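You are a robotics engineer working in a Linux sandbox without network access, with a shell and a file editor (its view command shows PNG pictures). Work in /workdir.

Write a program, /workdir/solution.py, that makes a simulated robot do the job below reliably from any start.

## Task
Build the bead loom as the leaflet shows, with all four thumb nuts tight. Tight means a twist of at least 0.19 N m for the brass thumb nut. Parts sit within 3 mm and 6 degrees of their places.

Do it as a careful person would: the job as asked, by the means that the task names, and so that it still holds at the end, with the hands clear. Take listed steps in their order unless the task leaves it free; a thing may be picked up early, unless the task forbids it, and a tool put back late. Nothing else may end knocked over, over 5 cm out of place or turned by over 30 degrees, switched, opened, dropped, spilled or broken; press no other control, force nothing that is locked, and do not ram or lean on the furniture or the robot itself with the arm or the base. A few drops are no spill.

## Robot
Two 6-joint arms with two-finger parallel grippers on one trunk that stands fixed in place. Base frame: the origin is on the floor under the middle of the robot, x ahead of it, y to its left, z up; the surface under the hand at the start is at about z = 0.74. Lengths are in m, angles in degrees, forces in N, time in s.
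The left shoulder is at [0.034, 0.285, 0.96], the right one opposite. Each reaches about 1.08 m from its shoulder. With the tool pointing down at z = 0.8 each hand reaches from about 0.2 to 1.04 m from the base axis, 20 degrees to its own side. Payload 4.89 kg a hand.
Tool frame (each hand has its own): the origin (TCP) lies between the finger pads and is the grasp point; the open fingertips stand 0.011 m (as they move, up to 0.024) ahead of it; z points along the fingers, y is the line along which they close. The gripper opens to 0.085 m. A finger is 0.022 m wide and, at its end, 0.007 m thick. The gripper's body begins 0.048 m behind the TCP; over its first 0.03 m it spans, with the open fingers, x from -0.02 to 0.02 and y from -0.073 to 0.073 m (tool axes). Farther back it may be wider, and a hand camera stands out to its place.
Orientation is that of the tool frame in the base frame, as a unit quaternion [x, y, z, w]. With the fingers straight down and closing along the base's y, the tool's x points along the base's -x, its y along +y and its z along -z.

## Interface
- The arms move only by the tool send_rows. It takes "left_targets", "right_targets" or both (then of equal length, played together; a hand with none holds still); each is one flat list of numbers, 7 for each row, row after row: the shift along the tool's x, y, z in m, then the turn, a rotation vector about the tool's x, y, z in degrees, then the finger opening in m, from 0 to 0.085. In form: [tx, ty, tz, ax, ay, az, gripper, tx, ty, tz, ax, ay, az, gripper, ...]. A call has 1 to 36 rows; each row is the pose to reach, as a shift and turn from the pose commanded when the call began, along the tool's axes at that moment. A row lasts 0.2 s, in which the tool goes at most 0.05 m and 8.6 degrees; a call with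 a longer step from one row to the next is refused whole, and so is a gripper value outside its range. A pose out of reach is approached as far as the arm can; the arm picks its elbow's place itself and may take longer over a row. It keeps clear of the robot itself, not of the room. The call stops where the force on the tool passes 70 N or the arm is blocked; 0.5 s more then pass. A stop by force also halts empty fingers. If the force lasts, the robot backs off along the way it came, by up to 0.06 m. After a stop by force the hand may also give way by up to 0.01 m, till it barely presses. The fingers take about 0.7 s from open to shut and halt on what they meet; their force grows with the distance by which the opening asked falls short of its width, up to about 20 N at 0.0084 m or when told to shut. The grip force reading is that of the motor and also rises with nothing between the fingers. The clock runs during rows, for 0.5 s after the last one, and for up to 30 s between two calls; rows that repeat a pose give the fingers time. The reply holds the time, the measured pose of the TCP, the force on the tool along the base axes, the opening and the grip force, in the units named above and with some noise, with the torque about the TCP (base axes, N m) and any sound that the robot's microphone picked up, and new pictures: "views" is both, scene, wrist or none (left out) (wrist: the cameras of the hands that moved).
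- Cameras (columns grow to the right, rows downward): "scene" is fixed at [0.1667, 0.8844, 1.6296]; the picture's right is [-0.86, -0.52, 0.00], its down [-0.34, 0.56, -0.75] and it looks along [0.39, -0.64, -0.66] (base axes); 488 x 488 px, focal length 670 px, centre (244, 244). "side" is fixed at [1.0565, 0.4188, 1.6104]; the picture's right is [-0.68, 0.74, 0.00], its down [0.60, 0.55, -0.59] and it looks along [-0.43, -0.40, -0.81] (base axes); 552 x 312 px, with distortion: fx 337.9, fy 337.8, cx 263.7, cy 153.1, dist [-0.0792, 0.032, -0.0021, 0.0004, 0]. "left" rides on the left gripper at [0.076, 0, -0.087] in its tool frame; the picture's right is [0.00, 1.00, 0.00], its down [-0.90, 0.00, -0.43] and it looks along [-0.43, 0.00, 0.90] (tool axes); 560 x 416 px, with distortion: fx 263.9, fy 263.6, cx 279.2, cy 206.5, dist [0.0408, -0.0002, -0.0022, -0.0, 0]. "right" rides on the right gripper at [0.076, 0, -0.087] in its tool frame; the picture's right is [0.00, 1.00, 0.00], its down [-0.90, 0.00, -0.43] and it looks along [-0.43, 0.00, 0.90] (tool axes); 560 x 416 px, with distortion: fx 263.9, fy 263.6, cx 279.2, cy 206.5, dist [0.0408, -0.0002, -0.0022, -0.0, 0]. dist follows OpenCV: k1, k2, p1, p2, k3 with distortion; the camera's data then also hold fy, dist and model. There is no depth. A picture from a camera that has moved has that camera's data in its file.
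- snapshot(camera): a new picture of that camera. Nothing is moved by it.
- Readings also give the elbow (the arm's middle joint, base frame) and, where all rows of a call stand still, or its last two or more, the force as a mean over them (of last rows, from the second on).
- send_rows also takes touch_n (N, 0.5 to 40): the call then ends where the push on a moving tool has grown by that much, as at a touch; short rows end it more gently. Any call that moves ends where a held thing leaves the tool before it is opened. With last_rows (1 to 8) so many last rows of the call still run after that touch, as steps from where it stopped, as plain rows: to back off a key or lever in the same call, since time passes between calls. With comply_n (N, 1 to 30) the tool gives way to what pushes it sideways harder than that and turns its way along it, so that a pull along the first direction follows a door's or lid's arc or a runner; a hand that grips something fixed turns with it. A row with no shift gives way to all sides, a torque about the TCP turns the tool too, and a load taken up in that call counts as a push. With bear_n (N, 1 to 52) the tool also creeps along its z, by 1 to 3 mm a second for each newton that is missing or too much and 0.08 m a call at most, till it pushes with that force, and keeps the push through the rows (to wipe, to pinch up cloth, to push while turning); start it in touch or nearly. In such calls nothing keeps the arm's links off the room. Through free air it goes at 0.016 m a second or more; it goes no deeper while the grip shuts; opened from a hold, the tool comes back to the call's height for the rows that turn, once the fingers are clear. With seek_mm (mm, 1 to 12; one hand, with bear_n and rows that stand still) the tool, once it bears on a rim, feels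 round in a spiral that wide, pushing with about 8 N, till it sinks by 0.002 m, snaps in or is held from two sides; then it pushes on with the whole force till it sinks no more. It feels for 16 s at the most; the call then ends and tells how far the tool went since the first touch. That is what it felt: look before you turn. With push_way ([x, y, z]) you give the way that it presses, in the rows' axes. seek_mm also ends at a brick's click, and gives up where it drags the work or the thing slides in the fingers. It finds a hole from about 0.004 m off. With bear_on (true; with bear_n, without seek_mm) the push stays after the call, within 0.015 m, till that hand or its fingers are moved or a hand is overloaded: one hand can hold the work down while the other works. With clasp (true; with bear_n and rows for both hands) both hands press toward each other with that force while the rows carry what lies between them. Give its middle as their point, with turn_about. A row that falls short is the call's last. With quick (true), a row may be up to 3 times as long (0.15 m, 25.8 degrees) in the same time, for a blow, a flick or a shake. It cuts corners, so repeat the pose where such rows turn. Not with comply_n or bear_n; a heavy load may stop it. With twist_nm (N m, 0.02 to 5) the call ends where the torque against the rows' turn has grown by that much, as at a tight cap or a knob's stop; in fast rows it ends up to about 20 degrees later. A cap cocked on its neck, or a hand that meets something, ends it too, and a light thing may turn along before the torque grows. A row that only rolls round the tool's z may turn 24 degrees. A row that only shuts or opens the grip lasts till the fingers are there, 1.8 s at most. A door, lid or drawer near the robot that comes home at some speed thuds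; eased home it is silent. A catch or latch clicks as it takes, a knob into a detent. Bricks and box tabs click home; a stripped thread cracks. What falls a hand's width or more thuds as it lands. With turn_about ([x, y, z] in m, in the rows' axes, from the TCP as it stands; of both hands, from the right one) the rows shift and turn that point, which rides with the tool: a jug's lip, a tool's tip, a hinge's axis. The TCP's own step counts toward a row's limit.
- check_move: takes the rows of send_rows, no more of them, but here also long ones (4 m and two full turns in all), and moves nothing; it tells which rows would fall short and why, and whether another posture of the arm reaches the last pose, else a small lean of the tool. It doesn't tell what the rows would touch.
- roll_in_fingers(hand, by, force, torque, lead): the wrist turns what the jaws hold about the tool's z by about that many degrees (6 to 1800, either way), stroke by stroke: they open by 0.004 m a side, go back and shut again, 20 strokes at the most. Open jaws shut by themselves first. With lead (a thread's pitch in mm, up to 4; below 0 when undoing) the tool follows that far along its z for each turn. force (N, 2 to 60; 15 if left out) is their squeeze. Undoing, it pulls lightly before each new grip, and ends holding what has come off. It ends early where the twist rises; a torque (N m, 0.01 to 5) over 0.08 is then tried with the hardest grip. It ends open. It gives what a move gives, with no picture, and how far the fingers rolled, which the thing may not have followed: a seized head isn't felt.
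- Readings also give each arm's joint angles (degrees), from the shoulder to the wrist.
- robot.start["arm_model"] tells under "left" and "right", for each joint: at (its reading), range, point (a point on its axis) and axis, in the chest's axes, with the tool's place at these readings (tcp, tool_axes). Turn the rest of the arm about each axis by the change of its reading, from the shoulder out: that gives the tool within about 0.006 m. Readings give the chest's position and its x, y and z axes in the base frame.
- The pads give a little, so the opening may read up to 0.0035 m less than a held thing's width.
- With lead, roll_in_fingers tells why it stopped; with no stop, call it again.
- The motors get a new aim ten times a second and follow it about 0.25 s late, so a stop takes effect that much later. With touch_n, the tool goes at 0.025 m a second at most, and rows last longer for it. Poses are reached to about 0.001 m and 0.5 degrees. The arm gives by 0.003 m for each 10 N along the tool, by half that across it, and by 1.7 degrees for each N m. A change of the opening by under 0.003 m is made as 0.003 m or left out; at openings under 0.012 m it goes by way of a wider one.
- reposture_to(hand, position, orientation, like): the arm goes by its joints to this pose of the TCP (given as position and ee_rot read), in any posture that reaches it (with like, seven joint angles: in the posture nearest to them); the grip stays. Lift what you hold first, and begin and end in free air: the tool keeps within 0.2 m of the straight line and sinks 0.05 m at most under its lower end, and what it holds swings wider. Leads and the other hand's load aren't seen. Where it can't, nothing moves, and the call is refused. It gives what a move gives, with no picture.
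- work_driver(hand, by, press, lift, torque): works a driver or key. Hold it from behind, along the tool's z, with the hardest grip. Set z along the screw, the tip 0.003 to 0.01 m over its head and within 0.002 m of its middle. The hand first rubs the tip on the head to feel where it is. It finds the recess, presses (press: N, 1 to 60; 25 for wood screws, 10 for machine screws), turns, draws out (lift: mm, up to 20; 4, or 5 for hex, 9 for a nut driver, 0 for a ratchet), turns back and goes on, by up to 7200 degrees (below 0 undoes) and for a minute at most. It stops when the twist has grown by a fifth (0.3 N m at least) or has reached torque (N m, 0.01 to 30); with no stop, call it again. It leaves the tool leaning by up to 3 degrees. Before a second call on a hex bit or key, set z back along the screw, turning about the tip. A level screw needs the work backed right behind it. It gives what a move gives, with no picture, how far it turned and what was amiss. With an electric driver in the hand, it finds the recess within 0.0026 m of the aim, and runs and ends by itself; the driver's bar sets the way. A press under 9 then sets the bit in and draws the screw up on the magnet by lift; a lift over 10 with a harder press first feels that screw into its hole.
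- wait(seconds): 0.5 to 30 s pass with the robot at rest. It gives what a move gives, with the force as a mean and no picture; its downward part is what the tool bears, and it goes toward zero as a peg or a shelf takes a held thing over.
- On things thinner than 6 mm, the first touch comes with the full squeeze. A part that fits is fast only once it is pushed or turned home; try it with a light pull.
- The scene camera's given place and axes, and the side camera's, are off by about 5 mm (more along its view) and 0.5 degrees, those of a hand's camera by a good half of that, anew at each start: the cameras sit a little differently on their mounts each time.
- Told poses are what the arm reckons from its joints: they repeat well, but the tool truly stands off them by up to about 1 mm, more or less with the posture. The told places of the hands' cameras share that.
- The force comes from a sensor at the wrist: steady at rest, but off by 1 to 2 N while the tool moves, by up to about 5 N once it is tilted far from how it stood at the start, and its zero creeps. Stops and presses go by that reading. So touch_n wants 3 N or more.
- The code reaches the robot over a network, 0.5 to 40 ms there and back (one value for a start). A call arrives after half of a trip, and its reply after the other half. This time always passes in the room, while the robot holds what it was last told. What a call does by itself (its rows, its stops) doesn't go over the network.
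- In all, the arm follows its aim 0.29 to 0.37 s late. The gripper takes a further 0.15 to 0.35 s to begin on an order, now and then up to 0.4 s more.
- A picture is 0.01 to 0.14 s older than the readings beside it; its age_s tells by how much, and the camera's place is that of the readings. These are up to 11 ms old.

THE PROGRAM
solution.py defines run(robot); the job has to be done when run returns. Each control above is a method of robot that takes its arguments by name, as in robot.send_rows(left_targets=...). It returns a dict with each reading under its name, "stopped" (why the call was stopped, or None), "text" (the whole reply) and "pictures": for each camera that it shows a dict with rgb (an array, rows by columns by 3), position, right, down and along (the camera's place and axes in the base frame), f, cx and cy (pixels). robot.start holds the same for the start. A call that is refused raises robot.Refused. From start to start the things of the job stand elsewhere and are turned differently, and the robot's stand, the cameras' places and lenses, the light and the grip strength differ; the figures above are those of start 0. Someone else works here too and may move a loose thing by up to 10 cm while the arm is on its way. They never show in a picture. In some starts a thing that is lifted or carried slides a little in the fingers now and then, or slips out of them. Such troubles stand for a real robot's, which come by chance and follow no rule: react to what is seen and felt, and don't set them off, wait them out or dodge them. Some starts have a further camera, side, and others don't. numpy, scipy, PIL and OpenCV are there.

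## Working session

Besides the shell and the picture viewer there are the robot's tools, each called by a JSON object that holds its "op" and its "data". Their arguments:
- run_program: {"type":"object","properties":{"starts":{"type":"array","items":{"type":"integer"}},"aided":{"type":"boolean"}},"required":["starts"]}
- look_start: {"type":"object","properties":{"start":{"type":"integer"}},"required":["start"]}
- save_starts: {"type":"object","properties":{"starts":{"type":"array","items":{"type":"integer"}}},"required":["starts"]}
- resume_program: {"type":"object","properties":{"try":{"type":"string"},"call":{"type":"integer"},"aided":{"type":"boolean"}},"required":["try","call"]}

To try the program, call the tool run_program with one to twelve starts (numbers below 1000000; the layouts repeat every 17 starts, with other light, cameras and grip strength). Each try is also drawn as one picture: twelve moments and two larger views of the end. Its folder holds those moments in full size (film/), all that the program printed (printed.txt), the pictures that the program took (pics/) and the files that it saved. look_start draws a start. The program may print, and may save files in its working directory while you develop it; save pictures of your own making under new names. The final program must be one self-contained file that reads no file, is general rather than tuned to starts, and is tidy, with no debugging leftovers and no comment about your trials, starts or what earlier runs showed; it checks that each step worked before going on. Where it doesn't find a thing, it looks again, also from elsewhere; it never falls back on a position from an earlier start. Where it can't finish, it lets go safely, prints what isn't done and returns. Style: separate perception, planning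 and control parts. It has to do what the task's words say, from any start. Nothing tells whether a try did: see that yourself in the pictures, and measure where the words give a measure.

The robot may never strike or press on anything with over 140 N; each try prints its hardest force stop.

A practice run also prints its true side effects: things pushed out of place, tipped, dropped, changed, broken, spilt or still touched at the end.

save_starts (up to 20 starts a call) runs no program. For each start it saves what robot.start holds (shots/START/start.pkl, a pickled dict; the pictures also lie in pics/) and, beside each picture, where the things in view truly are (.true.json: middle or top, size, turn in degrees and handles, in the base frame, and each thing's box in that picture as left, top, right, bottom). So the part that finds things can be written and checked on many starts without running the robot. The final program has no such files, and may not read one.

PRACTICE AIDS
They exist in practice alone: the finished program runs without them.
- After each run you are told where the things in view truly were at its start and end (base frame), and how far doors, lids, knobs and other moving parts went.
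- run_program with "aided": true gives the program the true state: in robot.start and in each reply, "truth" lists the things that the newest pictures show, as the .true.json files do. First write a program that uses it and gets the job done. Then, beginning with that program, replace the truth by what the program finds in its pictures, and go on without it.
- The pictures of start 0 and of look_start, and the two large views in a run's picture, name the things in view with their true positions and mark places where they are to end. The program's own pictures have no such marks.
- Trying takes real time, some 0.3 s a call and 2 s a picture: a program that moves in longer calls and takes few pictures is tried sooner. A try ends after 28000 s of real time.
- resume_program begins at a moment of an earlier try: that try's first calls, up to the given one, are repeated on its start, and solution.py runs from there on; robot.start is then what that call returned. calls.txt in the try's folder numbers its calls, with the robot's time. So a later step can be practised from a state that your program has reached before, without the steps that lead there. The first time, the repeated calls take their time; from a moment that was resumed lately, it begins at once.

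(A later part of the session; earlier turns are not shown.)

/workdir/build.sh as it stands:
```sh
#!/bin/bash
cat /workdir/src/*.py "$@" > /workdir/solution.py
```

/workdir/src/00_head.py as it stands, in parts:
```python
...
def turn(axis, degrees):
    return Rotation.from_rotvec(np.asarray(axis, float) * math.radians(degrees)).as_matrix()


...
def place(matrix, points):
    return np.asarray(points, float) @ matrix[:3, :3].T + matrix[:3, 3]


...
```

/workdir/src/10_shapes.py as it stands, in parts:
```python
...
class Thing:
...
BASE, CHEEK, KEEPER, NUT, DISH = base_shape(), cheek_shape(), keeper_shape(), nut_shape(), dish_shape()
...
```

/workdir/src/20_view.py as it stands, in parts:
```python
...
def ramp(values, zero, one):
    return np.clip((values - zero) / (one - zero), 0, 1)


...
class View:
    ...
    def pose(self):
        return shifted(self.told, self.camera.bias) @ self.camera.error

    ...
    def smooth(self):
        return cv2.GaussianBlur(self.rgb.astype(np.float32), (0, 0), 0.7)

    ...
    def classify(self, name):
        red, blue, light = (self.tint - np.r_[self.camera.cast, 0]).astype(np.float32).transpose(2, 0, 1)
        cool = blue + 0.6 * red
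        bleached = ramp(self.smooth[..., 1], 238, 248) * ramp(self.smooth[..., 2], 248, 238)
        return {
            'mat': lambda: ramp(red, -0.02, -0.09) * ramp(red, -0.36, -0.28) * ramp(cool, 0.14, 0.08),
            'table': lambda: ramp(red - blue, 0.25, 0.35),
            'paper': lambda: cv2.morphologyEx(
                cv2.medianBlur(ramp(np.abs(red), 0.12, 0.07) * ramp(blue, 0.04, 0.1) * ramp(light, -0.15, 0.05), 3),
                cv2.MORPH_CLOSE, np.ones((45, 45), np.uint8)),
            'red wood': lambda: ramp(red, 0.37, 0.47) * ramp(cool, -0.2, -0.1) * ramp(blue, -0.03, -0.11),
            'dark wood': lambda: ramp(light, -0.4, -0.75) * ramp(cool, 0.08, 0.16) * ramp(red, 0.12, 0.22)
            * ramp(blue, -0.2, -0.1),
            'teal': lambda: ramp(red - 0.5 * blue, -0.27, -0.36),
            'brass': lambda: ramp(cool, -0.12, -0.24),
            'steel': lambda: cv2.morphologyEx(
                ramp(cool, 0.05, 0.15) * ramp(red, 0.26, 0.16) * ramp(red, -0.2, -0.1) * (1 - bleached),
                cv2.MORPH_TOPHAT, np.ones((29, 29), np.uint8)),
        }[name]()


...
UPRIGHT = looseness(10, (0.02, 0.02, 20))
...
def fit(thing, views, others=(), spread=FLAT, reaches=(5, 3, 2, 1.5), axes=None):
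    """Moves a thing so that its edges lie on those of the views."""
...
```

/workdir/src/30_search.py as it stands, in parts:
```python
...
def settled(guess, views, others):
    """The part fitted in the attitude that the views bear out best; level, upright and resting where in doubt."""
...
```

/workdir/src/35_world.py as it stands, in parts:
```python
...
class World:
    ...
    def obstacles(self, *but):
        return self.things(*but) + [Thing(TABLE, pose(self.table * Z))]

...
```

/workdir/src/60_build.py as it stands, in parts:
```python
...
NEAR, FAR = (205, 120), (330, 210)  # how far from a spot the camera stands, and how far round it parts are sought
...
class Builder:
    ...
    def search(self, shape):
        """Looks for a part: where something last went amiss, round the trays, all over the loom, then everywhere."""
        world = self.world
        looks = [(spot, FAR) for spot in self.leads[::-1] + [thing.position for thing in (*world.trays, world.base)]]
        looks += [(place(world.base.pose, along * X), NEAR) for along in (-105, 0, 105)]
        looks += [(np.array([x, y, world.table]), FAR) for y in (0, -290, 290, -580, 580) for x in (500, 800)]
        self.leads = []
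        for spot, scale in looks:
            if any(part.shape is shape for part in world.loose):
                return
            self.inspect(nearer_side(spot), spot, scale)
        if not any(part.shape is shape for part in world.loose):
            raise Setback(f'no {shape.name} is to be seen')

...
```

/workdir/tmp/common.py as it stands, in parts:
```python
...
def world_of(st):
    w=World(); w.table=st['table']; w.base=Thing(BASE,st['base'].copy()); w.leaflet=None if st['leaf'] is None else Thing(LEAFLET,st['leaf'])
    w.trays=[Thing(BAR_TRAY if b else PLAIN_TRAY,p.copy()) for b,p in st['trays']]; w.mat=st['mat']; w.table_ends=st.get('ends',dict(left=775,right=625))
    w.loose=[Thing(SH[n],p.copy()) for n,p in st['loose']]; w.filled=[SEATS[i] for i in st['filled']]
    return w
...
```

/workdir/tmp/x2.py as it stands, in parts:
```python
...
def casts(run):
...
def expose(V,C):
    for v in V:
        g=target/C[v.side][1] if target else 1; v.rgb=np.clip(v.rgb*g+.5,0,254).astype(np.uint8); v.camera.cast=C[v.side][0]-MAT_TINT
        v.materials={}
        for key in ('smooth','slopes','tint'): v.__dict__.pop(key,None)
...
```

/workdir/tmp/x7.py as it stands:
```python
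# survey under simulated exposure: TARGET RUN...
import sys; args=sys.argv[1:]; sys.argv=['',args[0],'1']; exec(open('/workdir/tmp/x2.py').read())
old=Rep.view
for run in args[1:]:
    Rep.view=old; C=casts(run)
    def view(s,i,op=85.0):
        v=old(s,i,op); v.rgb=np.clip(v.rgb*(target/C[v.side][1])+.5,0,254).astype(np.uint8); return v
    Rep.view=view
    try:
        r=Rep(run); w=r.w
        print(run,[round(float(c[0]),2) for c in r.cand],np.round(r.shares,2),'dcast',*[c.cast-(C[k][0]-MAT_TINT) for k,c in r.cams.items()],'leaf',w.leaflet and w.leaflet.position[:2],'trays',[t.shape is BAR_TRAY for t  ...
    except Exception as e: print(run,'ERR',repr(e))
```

```bash
cd /workdir && export OMP_NUM_THREADS=1; grep -n "table_ends" src/*.py; sed -n '/^def dish/,/^DISH/p' src/10_shapes.py; grep -n "DISH" src/10_shapes.py; cat > tmp/x8.py <<'E'
import sys; args=sys.argv[1:]; sys.argv=['',args[0],'1']; exec(open('/workdir/tmp/x2.py').read())
for run in args[1:]:
    C=casts(run); out=[]
    for tag,no,V,T,k in rec(run):
        if tag!='inspect': continue
        w=world_of(k['after']); D=[p for p in w.loose if p.shape is DISH and np.linalg.norm((p.position-k['spot'])[:2])<k['radius']-45]
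        if not D: continue
        expose(V,C); d=D[0]; oth=w.obstacles(d); res=[]
        for flip in (0,180):
            t=Thing(DISH,d.pose@pose(rotation=turn(X,flip))); m=fit(t,V,oth,UPRIGHT); res.append(f'{m.evidence:.0f}({m.share:.2f})')
        m,p=settled(Thing(DISH,d.pose),V,oth); out.append(f'r{k["radius"]} t{d.tilt:.0f} {"/".join(res)}->{p.tilt:.0f}')
    print(run,*out,sep=' | ',flush=True)
E
(timeout 570 python3 tmp/x8.py 195 019_start{17,18,19,20,23,24,26,27,30,32} > tmp/o1.txt 2>&1 &  timeout 570 python3 tmp/x8.py 0 019_start{17,18,19,20,23,24,26,27,30,32} > tmp/o2.txt 2>&1; wait); cat tmp/o1.txt tmp/o2.txt
```

```text
src/35_world.py:12:        self.table, self.table_ends = TABLE_GUESS, dict.fromkeys(SIDES, 560.0)
src/35_world.py:50:        self.table_ends = {side: (sign * across).max(initial=500.0) for side, sign in SIDES.items()}
src/40_reach.py:55:    return world.table_ends[side] - outermost
def dish_shape():
    edges = [frame_edges(35, 25, 8, UP, OUT, 3, corner=5), frame_edges(32, 22, 8.7, UP, IN, 3, corner=3, kind=HOLLOW),
             frame_edges(34, 24, -6.8, DOWN, OUT, 3, corner=5)]
    solids = [Box((-35, -25, -9), (35, 25, -6))]
    for a in (-1, 1):
        solids += [Box((a * 32, -25, -9), (a * 35, 25, 9)), Box((-35, a * 22, -9), (35, a * 25, 9))]
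    body = Box((-35, -25, -9), (35, 25, 9))
    return Shape('dish', solids, edges, material='teal', coloured=[body], body=body)


def tray_shape(cradles=()):
    half_x, half_y = 125, 105
    edges = [frame_edges(half_x - 0.5, half_y - 0.5, TRAY_RIM - 0.8, UP, OUT, 6, corner=6),
             frame_edges(half_x - 3.7, half_y - 3.7, TRAY_RIM - 0.8, UP, IN, 6, corner=6, kind=HOLLOW)]
    solids = [Box((-half_x, -half_y, -20), (half_x, half_y, TRAY_FLOOR))]
    for a in (-1, 1):
        solids += [Box((a * (half_x - 4), -half_y, 0), (a * half_x, half_y, TRAY_RIM)),
                   Box((-half_x, a * (half_y - 4), 0), (half_x, a * half_y, TRAY_RIM))]
    for x, y in cradles:
        solids.append(Box((x - 4, y - 8.5, 0), (x + 4, y + 8.5, 19)))
        for a in (-1, 1):
            solids.append(Box((x - 4, y + a * 4.2, 19), (x + 4, y + a * 8.5, 25.5)))
            edges.append(frame_edges(4, 2.15, 25.5, UP, OUT, 3, at=(x, y + a * 6.35)))
    return Shape('tray', solids, edges)


BASE, CHEEK, KEEPER, NUT, DISH = base_shape(), cheek_shape(), keeper_shape(), nut_shape(), dish_shape()
ROLLER = bar_shape('roller', 11.0, 11.0, PLAIN, [Cylinder(AXLE_RADIUS, 34, 52), Cylinder(AXLE_RADIUS, -52, -34)])
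SPRING = bar_shape('spring bar', 7.0, 6.0, STEEL)
BARS = (ROLLER, SPRING)
PLAIN_TRAY, BAR_TRAY = tray_shape(), tray_shape(list(itertools.product((8.3, 92.3), (-60.7, -16.6, 27.5, 71.5))))
LEAFLET = Shape('leaflet', [Box((0, -212, 0), (260, 212, 300))])
LEAFLET_LEAN = 31.0
TABLE = Shape('table', [Box((-2000, -2000, -100), (2000, 2000, 0))])


class Seat:
    """A part's place in the base's frame.

    The part meets what guides it in at `entry` above it, and does not ride on a rim while under `leeway` above it.
    """

    def __init__(self, shape, position, entry):
        self.shape, self.pose, self.entry = shape, pose(position, align(shape.up, Z)), entry
        self.leeway = 4.2 if shape in BARS else 2.8


CHEEK_TOP = POCKET_FLOOR + 46
AXLE_HEIGHT, KEEPER_TOP = CHEEK_TOP - NOTCH_DEPTH + AXLE_RADIUS, CHEEK_TOP + 10
SEATS = (  # in the leaflet's order
    [Seat(CHEEK, (*stud, CHEEK_TOP - 23), STUD_TOP - POCKET_FLOOR) for stud in STUDS]
    + [Seat(DISH, (0, 0, RECESS_FLOOR + 9), BASE_TOP - RECESS_FLOOR)]
    + [Seat(SPRING, (end * (105 - NOTCH_OFFSET), 0, AXLE_HEIGHT), 16) for end in (-1, 1)]
    + [Seat(ROLLER, (end * (105 + NOTCH_OFFSET), 0, AXLE_HEIGHT), 20) for end in (-1, 1)]
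    + [Seat(KEEPER, (*stud, KEEPER_TOP - 7.5), STUD_TOP - CHEEK_TOP) for stud in STUDS]
    + [Seat(NUT, (*stud, KEEPER_TOP + 7), STUD_TOP - KEEPER_TOP) for stud in STUDS])


# The hand, in its tool frame.

CAMERA_MOUNT = pose((76.3, -0.1, -86.65), turn(Y, -25.49) @ turn(Z, 90))
FULLY_OPEN = 85.0


def fingertip(opening):
    """How far the fingertips stand ahead of the TCP; they swing forward as they close."""
    link, lever = 58.8, 37.6
    return 10.7 + math.sqrt(link ** 2 - (lever - (FULLY_OPEN - opening) / 2) ** 2) - math.sqrt(link ** 2 - lever ** 2)


@functools.lru_cache(200)
def hand_shape(opening):
    tip, gap = fingertip(opening), opening / 2
    solids = [Box((-20, -45, -140), (20, 45, -55))]
    for a in (-1, 1):
        solids += [Box((-11, a * gap, tip - 37.5), (11, a * (gap + 6.6), tip - 3)),
                   Box((-8, a * gap, tip - 6), (8, a * (gap + 6.6), tip)),
                   Box((-8, a * (gap + 6.6), tip - 40), (8, a * (gap + 13.5), tip - 6)),
                   Box((-14, a * (gap + 0.5), tip - 60), (14, a * (gap + 20), tip - 37)),
                   Box((-20, a * (0.75 * gap + 1), tip - 110), (20, a * (gap + 31), tip - 46)),
                   Box((-20, a * (gap + 31), tip - 110), (20, a * (gap + 48), tip - 58))]
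    return Shape('hand', solids)


@functools.cache
def whole_hand(opening):
    """The hand with its wrist and camera."""
    behind = [Box((-40, -40, -290), (40, 40, -78)), Box((40, -46, -125), (100, 46, -74))]
    return Shape('hand', hand_shape(opening).solids + behind)


def pads_shape(opening):
    """The edges of the finger pads that the hand's own camera sees."""
    tip, gap, edges = fingertip(opening), opening / 2, []
    for a in (-1, 1):
        edges += [straight_edge((-11, a * gap, tip - 30), (-11, a * gap, tip - 5), -X, -a * Y, 2),
                  straight_edge((-6, a * gap, tip), (6, a * gap, tip), Z, -a * Y, 2),
                  straight_edge((11, a * (gap + 6.55), tip - 36), (11, a * (gap + 6.55), tip - 5), X, a * Y, 2.5),
                  straight_edge((11, a * (gap + 1.45), tip - 36), (11, a * (gap + 1.45), tip - 5), X, X, 2.5),
                  straight_edge((11, a * (gap + 1), tip - 37.4), (11, a * (gap + 7), tip - 37.4), X, -Z, 1.2),
                  straight_edge((10.1, a * (gap + 0.3), tip - 2.1), (10.1, a * (gap + 6.6), tip - 2.1), X, Z, 1.0)]
    return Shape('pads', [Box((-1, -1, 100), (1, 1, 101))], edges)

214:BASE, CHEEK, KEEPER, NUT, DISH = base_shape(), cheek_shape(), keeper_shape(), nut_shape(), dish_shape()
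239:    + [Seat(DISH, (0, 0, RECESS_FLOOR + 9), BASE_TOP - RECESS_FLOOR)]
019_start17 | r210 t0 108(0.83)/67(0.68)->0 | r120 t0 173(0.87)/91(0.80)->0
019_start18 | r210 t0 90(0.74)/74(0.71)->180 | r120 t0 153(0.81)/93(0.81)->0 | r210 t0 98(0.87)/90(0.80)->0 | r120 t0 150(0.78)/45(0.57)->0
019_start19 | r210 t0 106(0.80)/73(0.71)->0 | r120 t180 83(0.73)/109(0.70)->0 | r120 t90 27(0.57)/15(0.45)->88 | r120 t0 176(0.91)/69(0.69)->0
019_start20 | r210 t0 86(0.73)/66(0.67)->0 | r120 t0 76(0.59)/77(0.73)->0 | r210 t0 92(0.76)/65(0.66)->0 | r120 t0 124(0.75)/70(0.67)->0 | r210 t0 76(0.72)/73(0.71)->0
019_start23 | r210 t0 111(0.82)/72(0.70)->0 | r120 t0 155(0.80)/61(0.65)->0 | r210 t16 115(0.84)/32(0.61)->16 | r120 t175 68(0.68)/13(0.39)->9 | r210 t15 103(0.82)/82(0.77)->15 | r120 t16 134(0.73)/44(0.60)->16 | r210 t12 122(0.82)/84(0.77)->12 | r120 t12 137(0.76)/58(0.64)->13
019_start24 | r210 t0 99(0.78)/77(0.72)->0 | r120 t0 154(0.82)/65(0.67)->0
019_start26 | r210 t0 105(0.81)/73(0.70)->0 | r120 t0 115(0.71)/64(0.66)->0
019_start27 | r210 t0 100(0.78)/86(0.77)->0 | r120 t0 151(0.80)/62(0.66)->0 | r210 t6 86(0.77)/57(0.65)->180 | r120 t5 140(0.77)/40(0.54)->5
019_start30 | r210 t0 91(0.73)/60(0.64)->0 | r120 t0 134(0.75)/92(0.81)->0
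019_start32 | r210 t0 78(0.69)/76(0.72)->180 | r120 t0 134(0.75)/75(0.72)->0
019_start17 | r210 t0 114(0.85)/70(0.69)->0 | r120 t0 176(0.88)/58(0.64)->0
019_start18 | r210 t0 118(0.86)/83(0.76)->0 | r120 t0 152(0.81)/81(0.75)->0 | r210 t0 102(0.88)/66(0.68)->0 | r120 t0 147(0.77)/44(0.57)->0
019_start19 | r210 t0 122(0.87)/74(0.72)->0 | r120 t180 86(0.75)/112(0.71)->0 | r120 t90 23(0.55)/11(0.42)->90 | r120 t0 180(0.92)/69(0.69)->0
019_start20 | r210 t0 94(0.76)/65(0.66)->0 | r120 t0 103(0.67)/56(0.63)->0 | r210 t0 102(0.81)/70(0.71)->0 | r120 t0 118(0.73)/83(0.73)->0 | r210 t0 100(0.84)/73(0.71)->0
019_start23 | r210 t0 129(0.90)/76(0.72)->0 | r120 t0 162(0.82)/64(0.67)->0 | r210 t16 120(0.86)/32(0.62)->16 | r120 t175 55(0.61)/25(0.43)->16 | r210 t15 109(0.84)/75(0.73)->15 | r120 t16 141(0.75)/30(0.53)->16 | r210 t12 127(0.84)/82(0.76)->12 | r120 t12 148(0.79)/55(0.63)->13
019_start24 | r210 t0 112(0.84)/80(0.74)->0 | r120 t0 161(0.84)/67(0.68)->0
019_start26 | r210 t0 107(0.81)/74(0.70)->0 | r120 t0 120(0.73)/61(0.65)->0
019_start27 | r210 t0 119(0.86)/88(0.78)->0 | r120 t0 155(0.81)/63(0.66)->0 | r210 t6 105(0.86)/70(0.69)->6 | r120 t5 131(0.74)/50(0.59)->5
019_start30 | r210 t0 95(0.75)/60(0.65)->0 | r120 t0 148(0.79)/55(0.62)->0
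019_start32 | r210 t0 110(0.83)/81(0.75)->0 | r120 t0 147(0.80)/51(0.60)->0
```

```bash
cd /workdir && export OMP_NUM_THREADS=1; python3 - <<'E'
s=open('src/20_view.py').read()
old=s[s.index("        bleached = ramp("):s.index("            'red wood'")]
new="""        white = ramp(self.smooth.min(2), 238, 248)
        bleached = ramp(self.smooth[..., :2].min(2), 238, 248) - white  # overexposed wood
        return {
            'mat': lambda: ramp(red, -0.02, -0.09) * ramp(red, -0.36, -0.28) * ramp(cool, 0.14, 0.08) * (1 - bleached),
            'table': lambda: np.maximum(ramp(red - blue, 0.25, 0.35), bleached),
            'paper': lambda: cv2.morphologyEx(cv2.medianBlur(np.maximum(
                ramp(np.abs(red), 0.12, 0.07) * ramp(blue, 0.04, 0.1) * ramp(light, -0.15, 0.05) * (1 - bleached),
                white), 3), cv2.MORPH_CLOSE, np.ones((45, 45), np.uint8)),
"""
s=s.replace(old,new)
open('src/20_view.py','w').write(s)
E
sed -n 40,60p src/40_reach.py
(timeout 570 python3 tmp/x7.py 195 019_start{17,18,19,20,23,24,26,27,30,32} > tmp/o1.txt 2>&1 &  timeout 570 python3 tmp/x7.py 195 026_start{34,35,36,37,38,39,40,41,42,43} > tmp/o2.txt 2>&1; wait); cat tmp/o1.txt tmp/o2.txt | sed 's/dcast.*leaf/leaf/'
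```

```text
    """Where the forearm ends, and the heading of the plane in which the arm moves."""
    wrist = tool[:3, 3] - 242 * tool[:3, 2] - shoulder(side)
    aside = math.degrees(math.asin(min(1.0, 134 / max(math.hypot(*wrist[:2]), 1.0))))
    plane = heading(wrist) + SIDES[side] * aside
    across = turn(Z, plane) @ Y
    return shoulder(side) + wrist - (wrist @ across) * across - 100 * unit(np.cross(tool[:3, 2], across)), plane


def spare_reach(side, tool):
    return LONGEST_STRETCH - np.linalg.norm(posture(side, tool)[0] - shoulder(side))


def spare_room(world, side, tool):
    """How much farther out to its side the arm may go: a wall may stand at the table's end."""
    outermost = max(SIDES[side] * posture(side, tool)[0][1] + FOREARM_ROOM, SIDES[side] * tool[1, 3] + HAND_ROOM)
    return world.table_ends[side] - outermost


def reachable(world, side, tool):
    joint, plane = posture(side, tool)
    return (spare_reach(side, tool) > 0 and abs(yaw_of(tool) - plane) < WRIST_RANGE and abs(yaw_of(tool)) < 170
019_start17 [0.84, 0.57, 0.57] [0.92 0.93] leaf [900. -50.] trays [False, True] [0.92, 0.9, 0.78] mat 198 ends 810.0 740.0 missing [] [('dish', 180)]
019_start18 [0.85, 0.67, 0.64] [0.91 0.95] leaf [ 770. -190.] trays [False, True] [0.98, 0.92, 0.63] mat 254 ends 825.0 800.0 missing ['cheek'] [('dish', 180)]
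019_start19 [0.78, 0.57, 0.57] [0.87 0.92] leaf [ 920. -170.] trays [True, False] [0.91, 0.91, 0.67] mat 226 ends 795.0 795.0 missing ['cheek'] []
019_start20 [0.74, 0.55, 0.55] [0.84 0.86] leaf [ 920. -120.] trays [True, False] [0.89, 0.83, 0.67] mat 102 ends 820.0 820.0 missing ['roller'] []
019_start23 [0.84, 0.63, 0.63] [0.9  0.94] leaf [850. -60.] trays [False, True] [0.96, 0.87, 0.67] mat 130 ends 835.0 810.0 missing [] []
019_start24 [0.83, 0.62, 0.62] [0.93 0.95] leaf [ 910. -120.] trays [True, False] [0.96, 0.95, 0.72] mat 248 ends 825.0 820.0 missing ['cheek'] []
019_start26 [0.85, 0.66, 0.65] [0.96 0.88] leaf [760. -90.] trays [False, True] [0.97, 0.97, 0.6] mat 240 ends 830.0 815.0 missing [] []
019_start27 [0.84, 0.64, 0.64] [0.88 0.95] leaf [740. -60.] trays [False, True] [0.98, 0.96, 0.78] mat 144 ends 815.0 825.0 missing [] []
019_start30 [0.86, 0.59, 0.56] [0.9  0.84] leaf [ 970. -100.] trays [False, True] [0.9, 0.86, 0.66] mat 40 ends 770.0 810.0 missing [] [('dish', 180), ('nut', 180)]
019_start32 [0.87, 0.64, 0.62] [0.89 0.93] leaf [ 820. -180.] trays [False, True] [0.96, 0.94, 0.7] mat 122 ends 815.0 820.0 missing [] [('dish', 180)]
026_start34 [0.8, 0.58, 0.58] [0.93 0.9 ] leaf [900. -50.] trays [False, True] [0.95, 0.94, 0.76] mat 155 ends 815.0 770.0 missing ['cheek'] []
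026_start35 [0.86, 0.7, 0.68] [0.92 0.9 ] leaf [ 770. -200.] trays [False, True] [0.97, 0.93, 0.66] mat 221 ends 810.0 725.0 missing ['cheek'] [('dish', 180)]
026_start36 [0.82, 0.6, 0.56] [0.81 0.93] leaf [ 920. -170.] trays [True, False] [0.9, 0.89, 0.69] mat 263 ends 815.0 830.0 missing [] []
026_start37 [0.78, 0.56, 0.56] [0.91 0.89] leaf [ 920. -120.] trays [True, False] [0.92, 0.88, 0.67] mat 101 ends 830.0 820.0 missing ['cheek'] [('dish', 180)]
026_start38 [0.85, 0.63, 0.61] [0.92 0.92] leaf [ 970. -140.] trays [False, True] [0.91, 0.82, 0.78] mat 241 ends 795.0 815.0 missing [] []
026_start39 [0.78, 0.62, 0.6] [0.93 0.94] leaf [860. -30.] trays [False, True] [0.97, 0.93, 0.83] mat 185 ends 830.0 800.0 missing [] [('dish', 180)]
026_start40 [0.84, 0.65, 0.62] [0.93 0.92] leaf [850. -60.] trays [False, True] [0.95, 0.84, 0.61] mat 84 ends 830.0 810.0 missing ['cheek'] []
026_start41 [0.79, 0.6, 0.6] [0.88 0.94] leaf [ 910. -120.] trays [True, False] [0.96, 0.93, 0.72] mat 114 ends 820.0 775.0 missing [] [('dish', 180)]
026_start42 [0.87, 0.58, 0.58] [0.93 0.94] leaf [ 930. -250.] trays [True, False] [0.96, 0.92, 0.58] mat 166 ends 830.0 815.0 missing [] []
026_start43 [0.84, 0.63, 0.63] [0.96 0.95] leaf [760. -90.] trays [True, False] [0.99, 0.97, 0.59] mat 155 ends 840.0 790.0 missing ['cheek'] []
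```

```bash
cd /workdir && export OMP_NUM_THREADS=1; python3 - <<'E'
s=open('src/20_view.py').read()
s=s.replace("np.maximum(ramp(red - blue, 0.25, 0.35), bleached),","np.maximum(ramp(red - blue, 0.25, 0.35), bleached * (blue < -0.03)),")
open('src/20_view.py','w').write(s)
E
(timeout 570 python3 tmp/x7.py 195 026_start{34,35,36,37,38,39,40,41,42,43} 019_start{27,30} > tmp/o1.txt 2>&1 &  timeout 570 python3 tmp/x7.py 80 026_start{34,35,36,37,38,39,40,41,42,43} 019_start{27,30} > tmp/o2.txt 2>&1; wait); cat tmp/o1.txt tmp/o2.txt | sed 's/dcast.*leaf/leaf/'
```

```text
026_start34 [0.8, 0.58, 0.58] [0.93 0.9 ] leaf [900. -50.] trays [False, True] [0.95, 0.94, 0.76] mat 155 ends 750.0 675.0 missing ['cheek'] []
026_start35 [0.86, 0.7, 0.68] [0.92 0.9 ] leaf [ 770. -200.] trays [False, True] [0.97, 0.93, 0.66] mat 221 ends 770.0 725.0 missing ['cheek'] [('dish', 180)]
026_start36 [0.82, 0.6, 0.56] [0.81 0.93] leaf [ 920. -170.] trays [True, False] [0.9, 0.89, 0.69] mat 263 ends 720.0 725.0 missing [] []
026_start37 [0.78, 0.56, 0.56] [0.91 0.89] leaf [ 920. -120.] trays [True, False] [0.92, 0.88, 0.67] mat 101 ends 705.0 775.0 missing ['cheek'] [('dish', 180)]
026_start38 [0.85, 0.63, 0.61] [0.92 0.92] leaf [ 970. -140.] trays [False, True] [0.91, 0.82, 0.78] mat 241 ends 765.0 675.0 missing [] []
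026_start39 [0.78, 0.62, 0.6] [0.93 0.94] leaf [860. -30.] trays [False, True] [0.97, 0.93, 0.83] mat 185 ends 830.0 625.0 missing [] [('dish', 180)]
026_start40 [0.84, 0.65, 0.62] [0.93 0.92] leaf [850. -60.] trays [False, True] [0.95, 0.84, 0.61] mat 84 ends 710.0 725.0 missing ['cheek'] []
026_start41 [0.79, 0.6, 0.6] [0.88 0.94] leaf [ 910. -120.] trays [True, False] [0.96, 0.93, 0.72] mat 114 ends 715.0 725.0 missing [] [('dish', 180)]
026_start42 [0.87, 0.58, 0.58] [0.93 0.94] leaf [ 930. -250.] trays [True, False] [0.96, 0.92, 0.58] mat 166 ends 700.0 775.0 missing [] []
026_start43 [0.84, 0.63, 0.63] [0.96 0.95] leaf [760. -90.] trays [True, False] [0.99, 0.97, 0.59] mat 155 ends 705.0 720.0 missing ['cheek'] []
019_start27 [0.84, 0.64, 0.64] [0.88 0.95] leaf [740. -60.] trays [False, True] [0.98, 0.96, 0.78] mat 144 ends 770.0 625.0 missing [] []
019_start30 [0.86, 0.59, 0.56] [0.9  0.84] leaf [ 970. -100.] trays [False, True] [0.9, 0.86, 0.66] mat 40 ends 710.0 725.0 missing [] [('dish', 180), ('nut', 180)]
026_start34 [0.75, 0.47, 0.46] [0.94 0.91] leaf [900. -50.] trays [False, True] [0.92, 0.9, 0.57] mat 199 ends 750.0 675.0 missing ['cheek'] []
026_start35 [0.81, 0.6, 0.59] [0.92 0.93] leaf [ 770. -200.] trays [False, True] [0.95, 0.85, 0.6] mat 244 ends 810.0 725.0 missing [] []
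026_start36 [0.76, 0.44, 0.42] [0.89 0.94] leaf [ 920. -180.] trays [True, False] [0.83, 0.8, 0.52] mat 256 ends 775.0 725.0 missing [] []
026_start37 [0.69, 0.43, 0.43] [0.93 0.91] leaf [ 920. -120.] trays [True, False] [0.81, 0.78, 0.6] mat 250 ends 780.0 775.0 missing [] [('dish', 180)]
026_start38 [0.77, 0.53, 0.52] [0.93 0.93] leaf [ 970. -130.] trays [False, True] [0.85, 0.67, 0.59] mat 241 ends 780.0 675.0 missing [] []
026_start39 [0.72, 0.51, 0.5] [0.95 0.94] leaf [860. -30.] trays [False, True] [0.95, 0.86, 0.62] mat 179 ends 835.0 625.0 missing [] []
026_start40 [0.74, 0.55, 0.54] [0.93 0.92] leaf [850. -60.] trays [False, True] [0.9, 0.72, 0.54] mat 193 ends 710.0 725.0 missing ['roller'] []
026_start41 [0.72, 0.49, 0.47] [0.92 0.95] leaf [ 910. -120.] trays [True, False] [0.9, 0.85, 0.6] mat 245 ends 740.0 725.0 missing [] []
026_start42 [0.75, 0.46, 0.45] [0.93 0.93] leaf [ 930. -250.] trays [True, False] [0.84, 0.82, 0.48] mat 275 ends 785.0 775.0 missing [] []
026_start43 [0.82, 0.58, 0.57] [0.95 0.95] leaf [760. -90.] trays [True, False] [0.96, 0.96, 0.56] mat 242 ends 840.0 720.0 missing [] []
019_start27 [0.81, 0.59, 0.58] [0.92 0.95] leaf [740. -60.] trays [False, True] [0.97, 0.91, 0.61] mat 218 ends 815.0 625.0 missing [] []
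019_start30 [0.81, 0.53, 0.5] [0.93 0.89] leaf [ 960. -100.] trays [False, True] [0.88, 0.72, 0.63] mat 197 ends 725.0 725.0 missing [] []
```

```bash
cd /workdir && export OMP_NUM_THREADS=1; python3 - <<'E'
s=open('src/60_build.py').read()
s=s.replace("""        looks += [(place(world.base.pose, along * X), NEAR) for along in (-105, 0, 105)]
""","""        looks += [(place(tray.pose, along * X), NEAR) for tray in world.trays for along in (-65, 65)]
        looks += [(place(world.base.pose, along * X), NEAR) for along in (-105, 0, 105)]
""")
open('src/60_build.py','w').write(s)
E
(timeout 1500 python3 tmp/x2.py 190 1 019_start{17,18,19,20,23} > tmp/o1.txt 2>&1 &  timeout 1500 python3 tmp/x2.py 190 1 019_start{24,26,27,30,32} > tmp/o2.txt 2>&1; wait); cat tmp/o1.txt tmp/o2.txt | cut -c1-260
```

```text
Still running in the background as job /tmp/bash_jobs.1000/14f059635194 (pid 10569).
```

```bash
cd /workdir && cat tmp/o1.txt tmp/o2.txt | cut -c1-260
```

```text
019_start17
   {'left': 136, 'right': 166}
   {'inspect': 30, 'tested': 30, 'hover': 22, 'seated': 17}
   inspect #23 r210 miss [('dish', [642.0, -348.0, 755.0], 0)] extra [('dish', [643.0, -350.0, 755.0], 180)]
019_start18
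   {'left': 130, 'right': 132}
   {'inspect': 30, 'tested': 30, 'hover': 21, 'seated': 17}
   inspect #23 r210 miss [('dish', [494.0, -425.0, 754.0], 0)] extra [('dish', [495.0, -426.0, 754.0], 180)]
   inspect #66 r210 miss [('cheek', [467.0, 169.0, 768.0], 0)] extra []
019_start19 {'left': 106, 'right': 120} {'inspect': 38, 'tested': 38, 'hover': 25, 'seated': 17}
019_start20
   {'left': 134, 'right': 141}
   {'inspect': 27, 'tested': 27, 'hover': 19, 'seated': 17}
   inspect #23 r210 miss [('roller', [765.0, -341.0, 761.0], 0)] extra []
   inspect #133 r120 miss [('dish', [755.0, -170.0, 772.0], 0)] extra [('dish', [757.0, -170.0, 774.0], 175)]
   inspect #188 r210 miss [('spring bar', [760.0, -50.0, 795.0], 0)] extra [('spring bar', [760.0, -50.0, 797.0], 0)]
019_start23
   {'left': 142, 'right': 156}
   {'inspect': 35, 'tested': 35, 'hover': 23, 'seated': 17}
   inspect #23 r210 miss [('spring bar', [665.0, -463.0, 754.0], 0)] extra [('spring bar', [665.0, -468.0, 755.0], 12)]
019_start24
   {'left': 103, 'right': 123}
   {'inspect': 37, 'tested': 37, 'hover': 26, 'seated': 17}
   inspect #29 r210 miss [('cheek', [637.0, 196.0, 768.0], 0)] extra []
   inspect #67 r210 miss [('cheek', [714.0, -91.0, 785.0], 0)] extra []
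   inspect #237 r210 miss [('spring bar', [739.0, -230.0, 746.0], 0)] extra [('spring bar', [742.0, -229.0, 746.0], 0)]
019_start26
   {'left': 121, 'right': 131}
   {'inspect': 54, 'tested': 54, 'hover': 27, 'seated': 6}
   inspect #335 r210 miss [('nut', [521.0, -273.0, 752.0], 0)] extra [('nut', [521.0, -272.0, 755.0], 0)]
```

```bash
cd /workdir && cat dev/drop.py; sleep 200; cat tmp/o2.txt | tail -22 | cut -c1-260
```

```text
# ---- development: injected drops
DROP_P, DROP_MAX, TUMBLE_P, DROP_SEED, FORCE_END = 0.3, 6, 0.1, 4, 0.0
def _setup(b):
    rng = np.random.default_rng(int(abs(b.robot.start['right_position'][1]) * 1e4) + int(np.asarray(b.robot.start['pictures']['left']['rgb']).sum() % 1000) + DROP_SEED)
    D = dict(at=None, n=0)
    class Proxy:
        def __init__(self, arm): self.arm = arm
        def send_rows(self, **k):
            arm = self.arm; key = arm.side + '_targets'
            if arm.load is not None and D['at'] is not None and arm.asked_opening < arm.grasp.width - 5:
                D['at'] -= 1
                if D['at'] < 0:
                    D['at'] = None; rows = np.array(k[key]).reshape(-1, 7); i = int(rng.integers(len(rows)))
                    rows = np.vstack([rows, [rows[-1]] * 4])[:min(36, i + 4)]; rows[-4:-1, 6] = min(85, arm.grasp.width + 12) / 1000
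                    rows = np.vstack([rows[-34:] if 0 else rows[:34], [rows[:34][-1]] * 2]); rows[-2:, 6] = arm.asked_opening / 1000
                    k[key] = rows.ravel().tolist(); L(f'DROP {arm.load.shape.name} row {i} of {len(rows)}')
            return b.robot.send_rows(**k)
    for arm in b.arms.values(): arm.robot = Proxy(arm)
    old = Builder.pick
    def pick(self, arm, grasp):
        D['at'] = None; old(self, arm, grasp)
        if D['n'] < DROP_MAX and grasp.part.tilt < 45 and rng.random() < DROP_P:
            D['n'] += 1
            if rng.random() < TUMBLE_P and grasp.part.shape not in BARS:
                ends = [pose(spot + h * Z, facing(yaw, -60)) for spot in free_spots(self.world, grasp.part, [arm.side]) for yaw in (-120, -90, 90, 120) for h in (rng.uniform(55, 100),)]
                ends = [e for e in ends if workable(self.world, arm.side, e, arm.load) and clearance(hand_at(e, 85), self.world.things()) > 10]
                if ends:
                    e = ends[rng.integers(len(ends))]; self.travel(arm, e); L('TUMBLE', grasp.part.shape.name, e[:3, 3])
                    arm.grip(85); arm.load = None; raise Setback('tumbled', arm.tool[:3, 3])
            D['at'] = int(rng.choice([0, 0, 0, 1, 1, 1, 2, 2]))
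    Builder.pick = pick
    plan = Builder.plan; seen = set(); full = dict(CLOSING_AXES)
    def forced(self, seat):
        if seat.shape is ROLLER and seat not in seen and rng.random() < FORCE_END: CLOSING_AXES[seat.shape] = full[seat.shape][-1:]; L('FORCE END')
        seen.add(seat)
        try: return plan(self, seat)
        finally: CLOSING_AXES.update(full)
    Builder.plan = forced
019_start24
   {'left': 103, 'right': 123}
   {'inspect': 37, 'tested': 37, 'hover': 26, 'seated': 17}
   inspect #29 r210 miss [('cheek', [637.0, 196.0, 768.0], 0)] extra []
   inspect #67 r210 miss [('cheek', [714.0, -91.0, 785.0], 0)] extra []
   inspect #237 r210 miss [('spring bar', [739.0, -230.0, 746.0], 0)] extra [('spring bar', [742.0, -229.0, 746.0], 0)]
019_start26
   {'left': 121, 'right': 131}
   {'inspect': 54, 'tested': 54, 'hover': 27, 'seated': 6}
   inspect #335 r210 miss [('nut', [521.0, -273.0, 752.0], 0)] extra [('nut', [521.0, -272.0, 755.0], 0)]
019_start27
   {'left': 103, 'right': 111}
   {'inspect': 36, 'tested': 36, 'hover': 24, 'seated': 18}
   inspect #23 r210 miss [('nut', [749.0, -396.0, 750.0], 27)] extra [('nut', [501.0, -186.0, 752.0], 0)]
   inspect #29 r210 miss [('cheek', [422.0, 281.0, 768.0], 0)] extra [('cheek', [422.0, 281.0, 768.0], 180)]
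   inspect #108 r210 miss [('cheek', [392.0, -70.0, 746.0], 90)] extra []
```

```bash
cd /workdir && pkill -f tmp/x2.py; sed -i 's/^DROP_P, DROP_MAX, TUMBLE_P, DROP_SEED, FORCE_END = .*/DROP_P, DROP_MAX, TUMBLE_P, DROP_SEED, FORCE_END = 0.2, 4, 0.1, 7, 0.0/' dev/drop.py && ./build.sh dev/log.py dev/drop.py && python3 -c "import ast;ast.parse(open('solution.py').read())" && awk 'length>120' src/*.py
```

```text
(no output)
```

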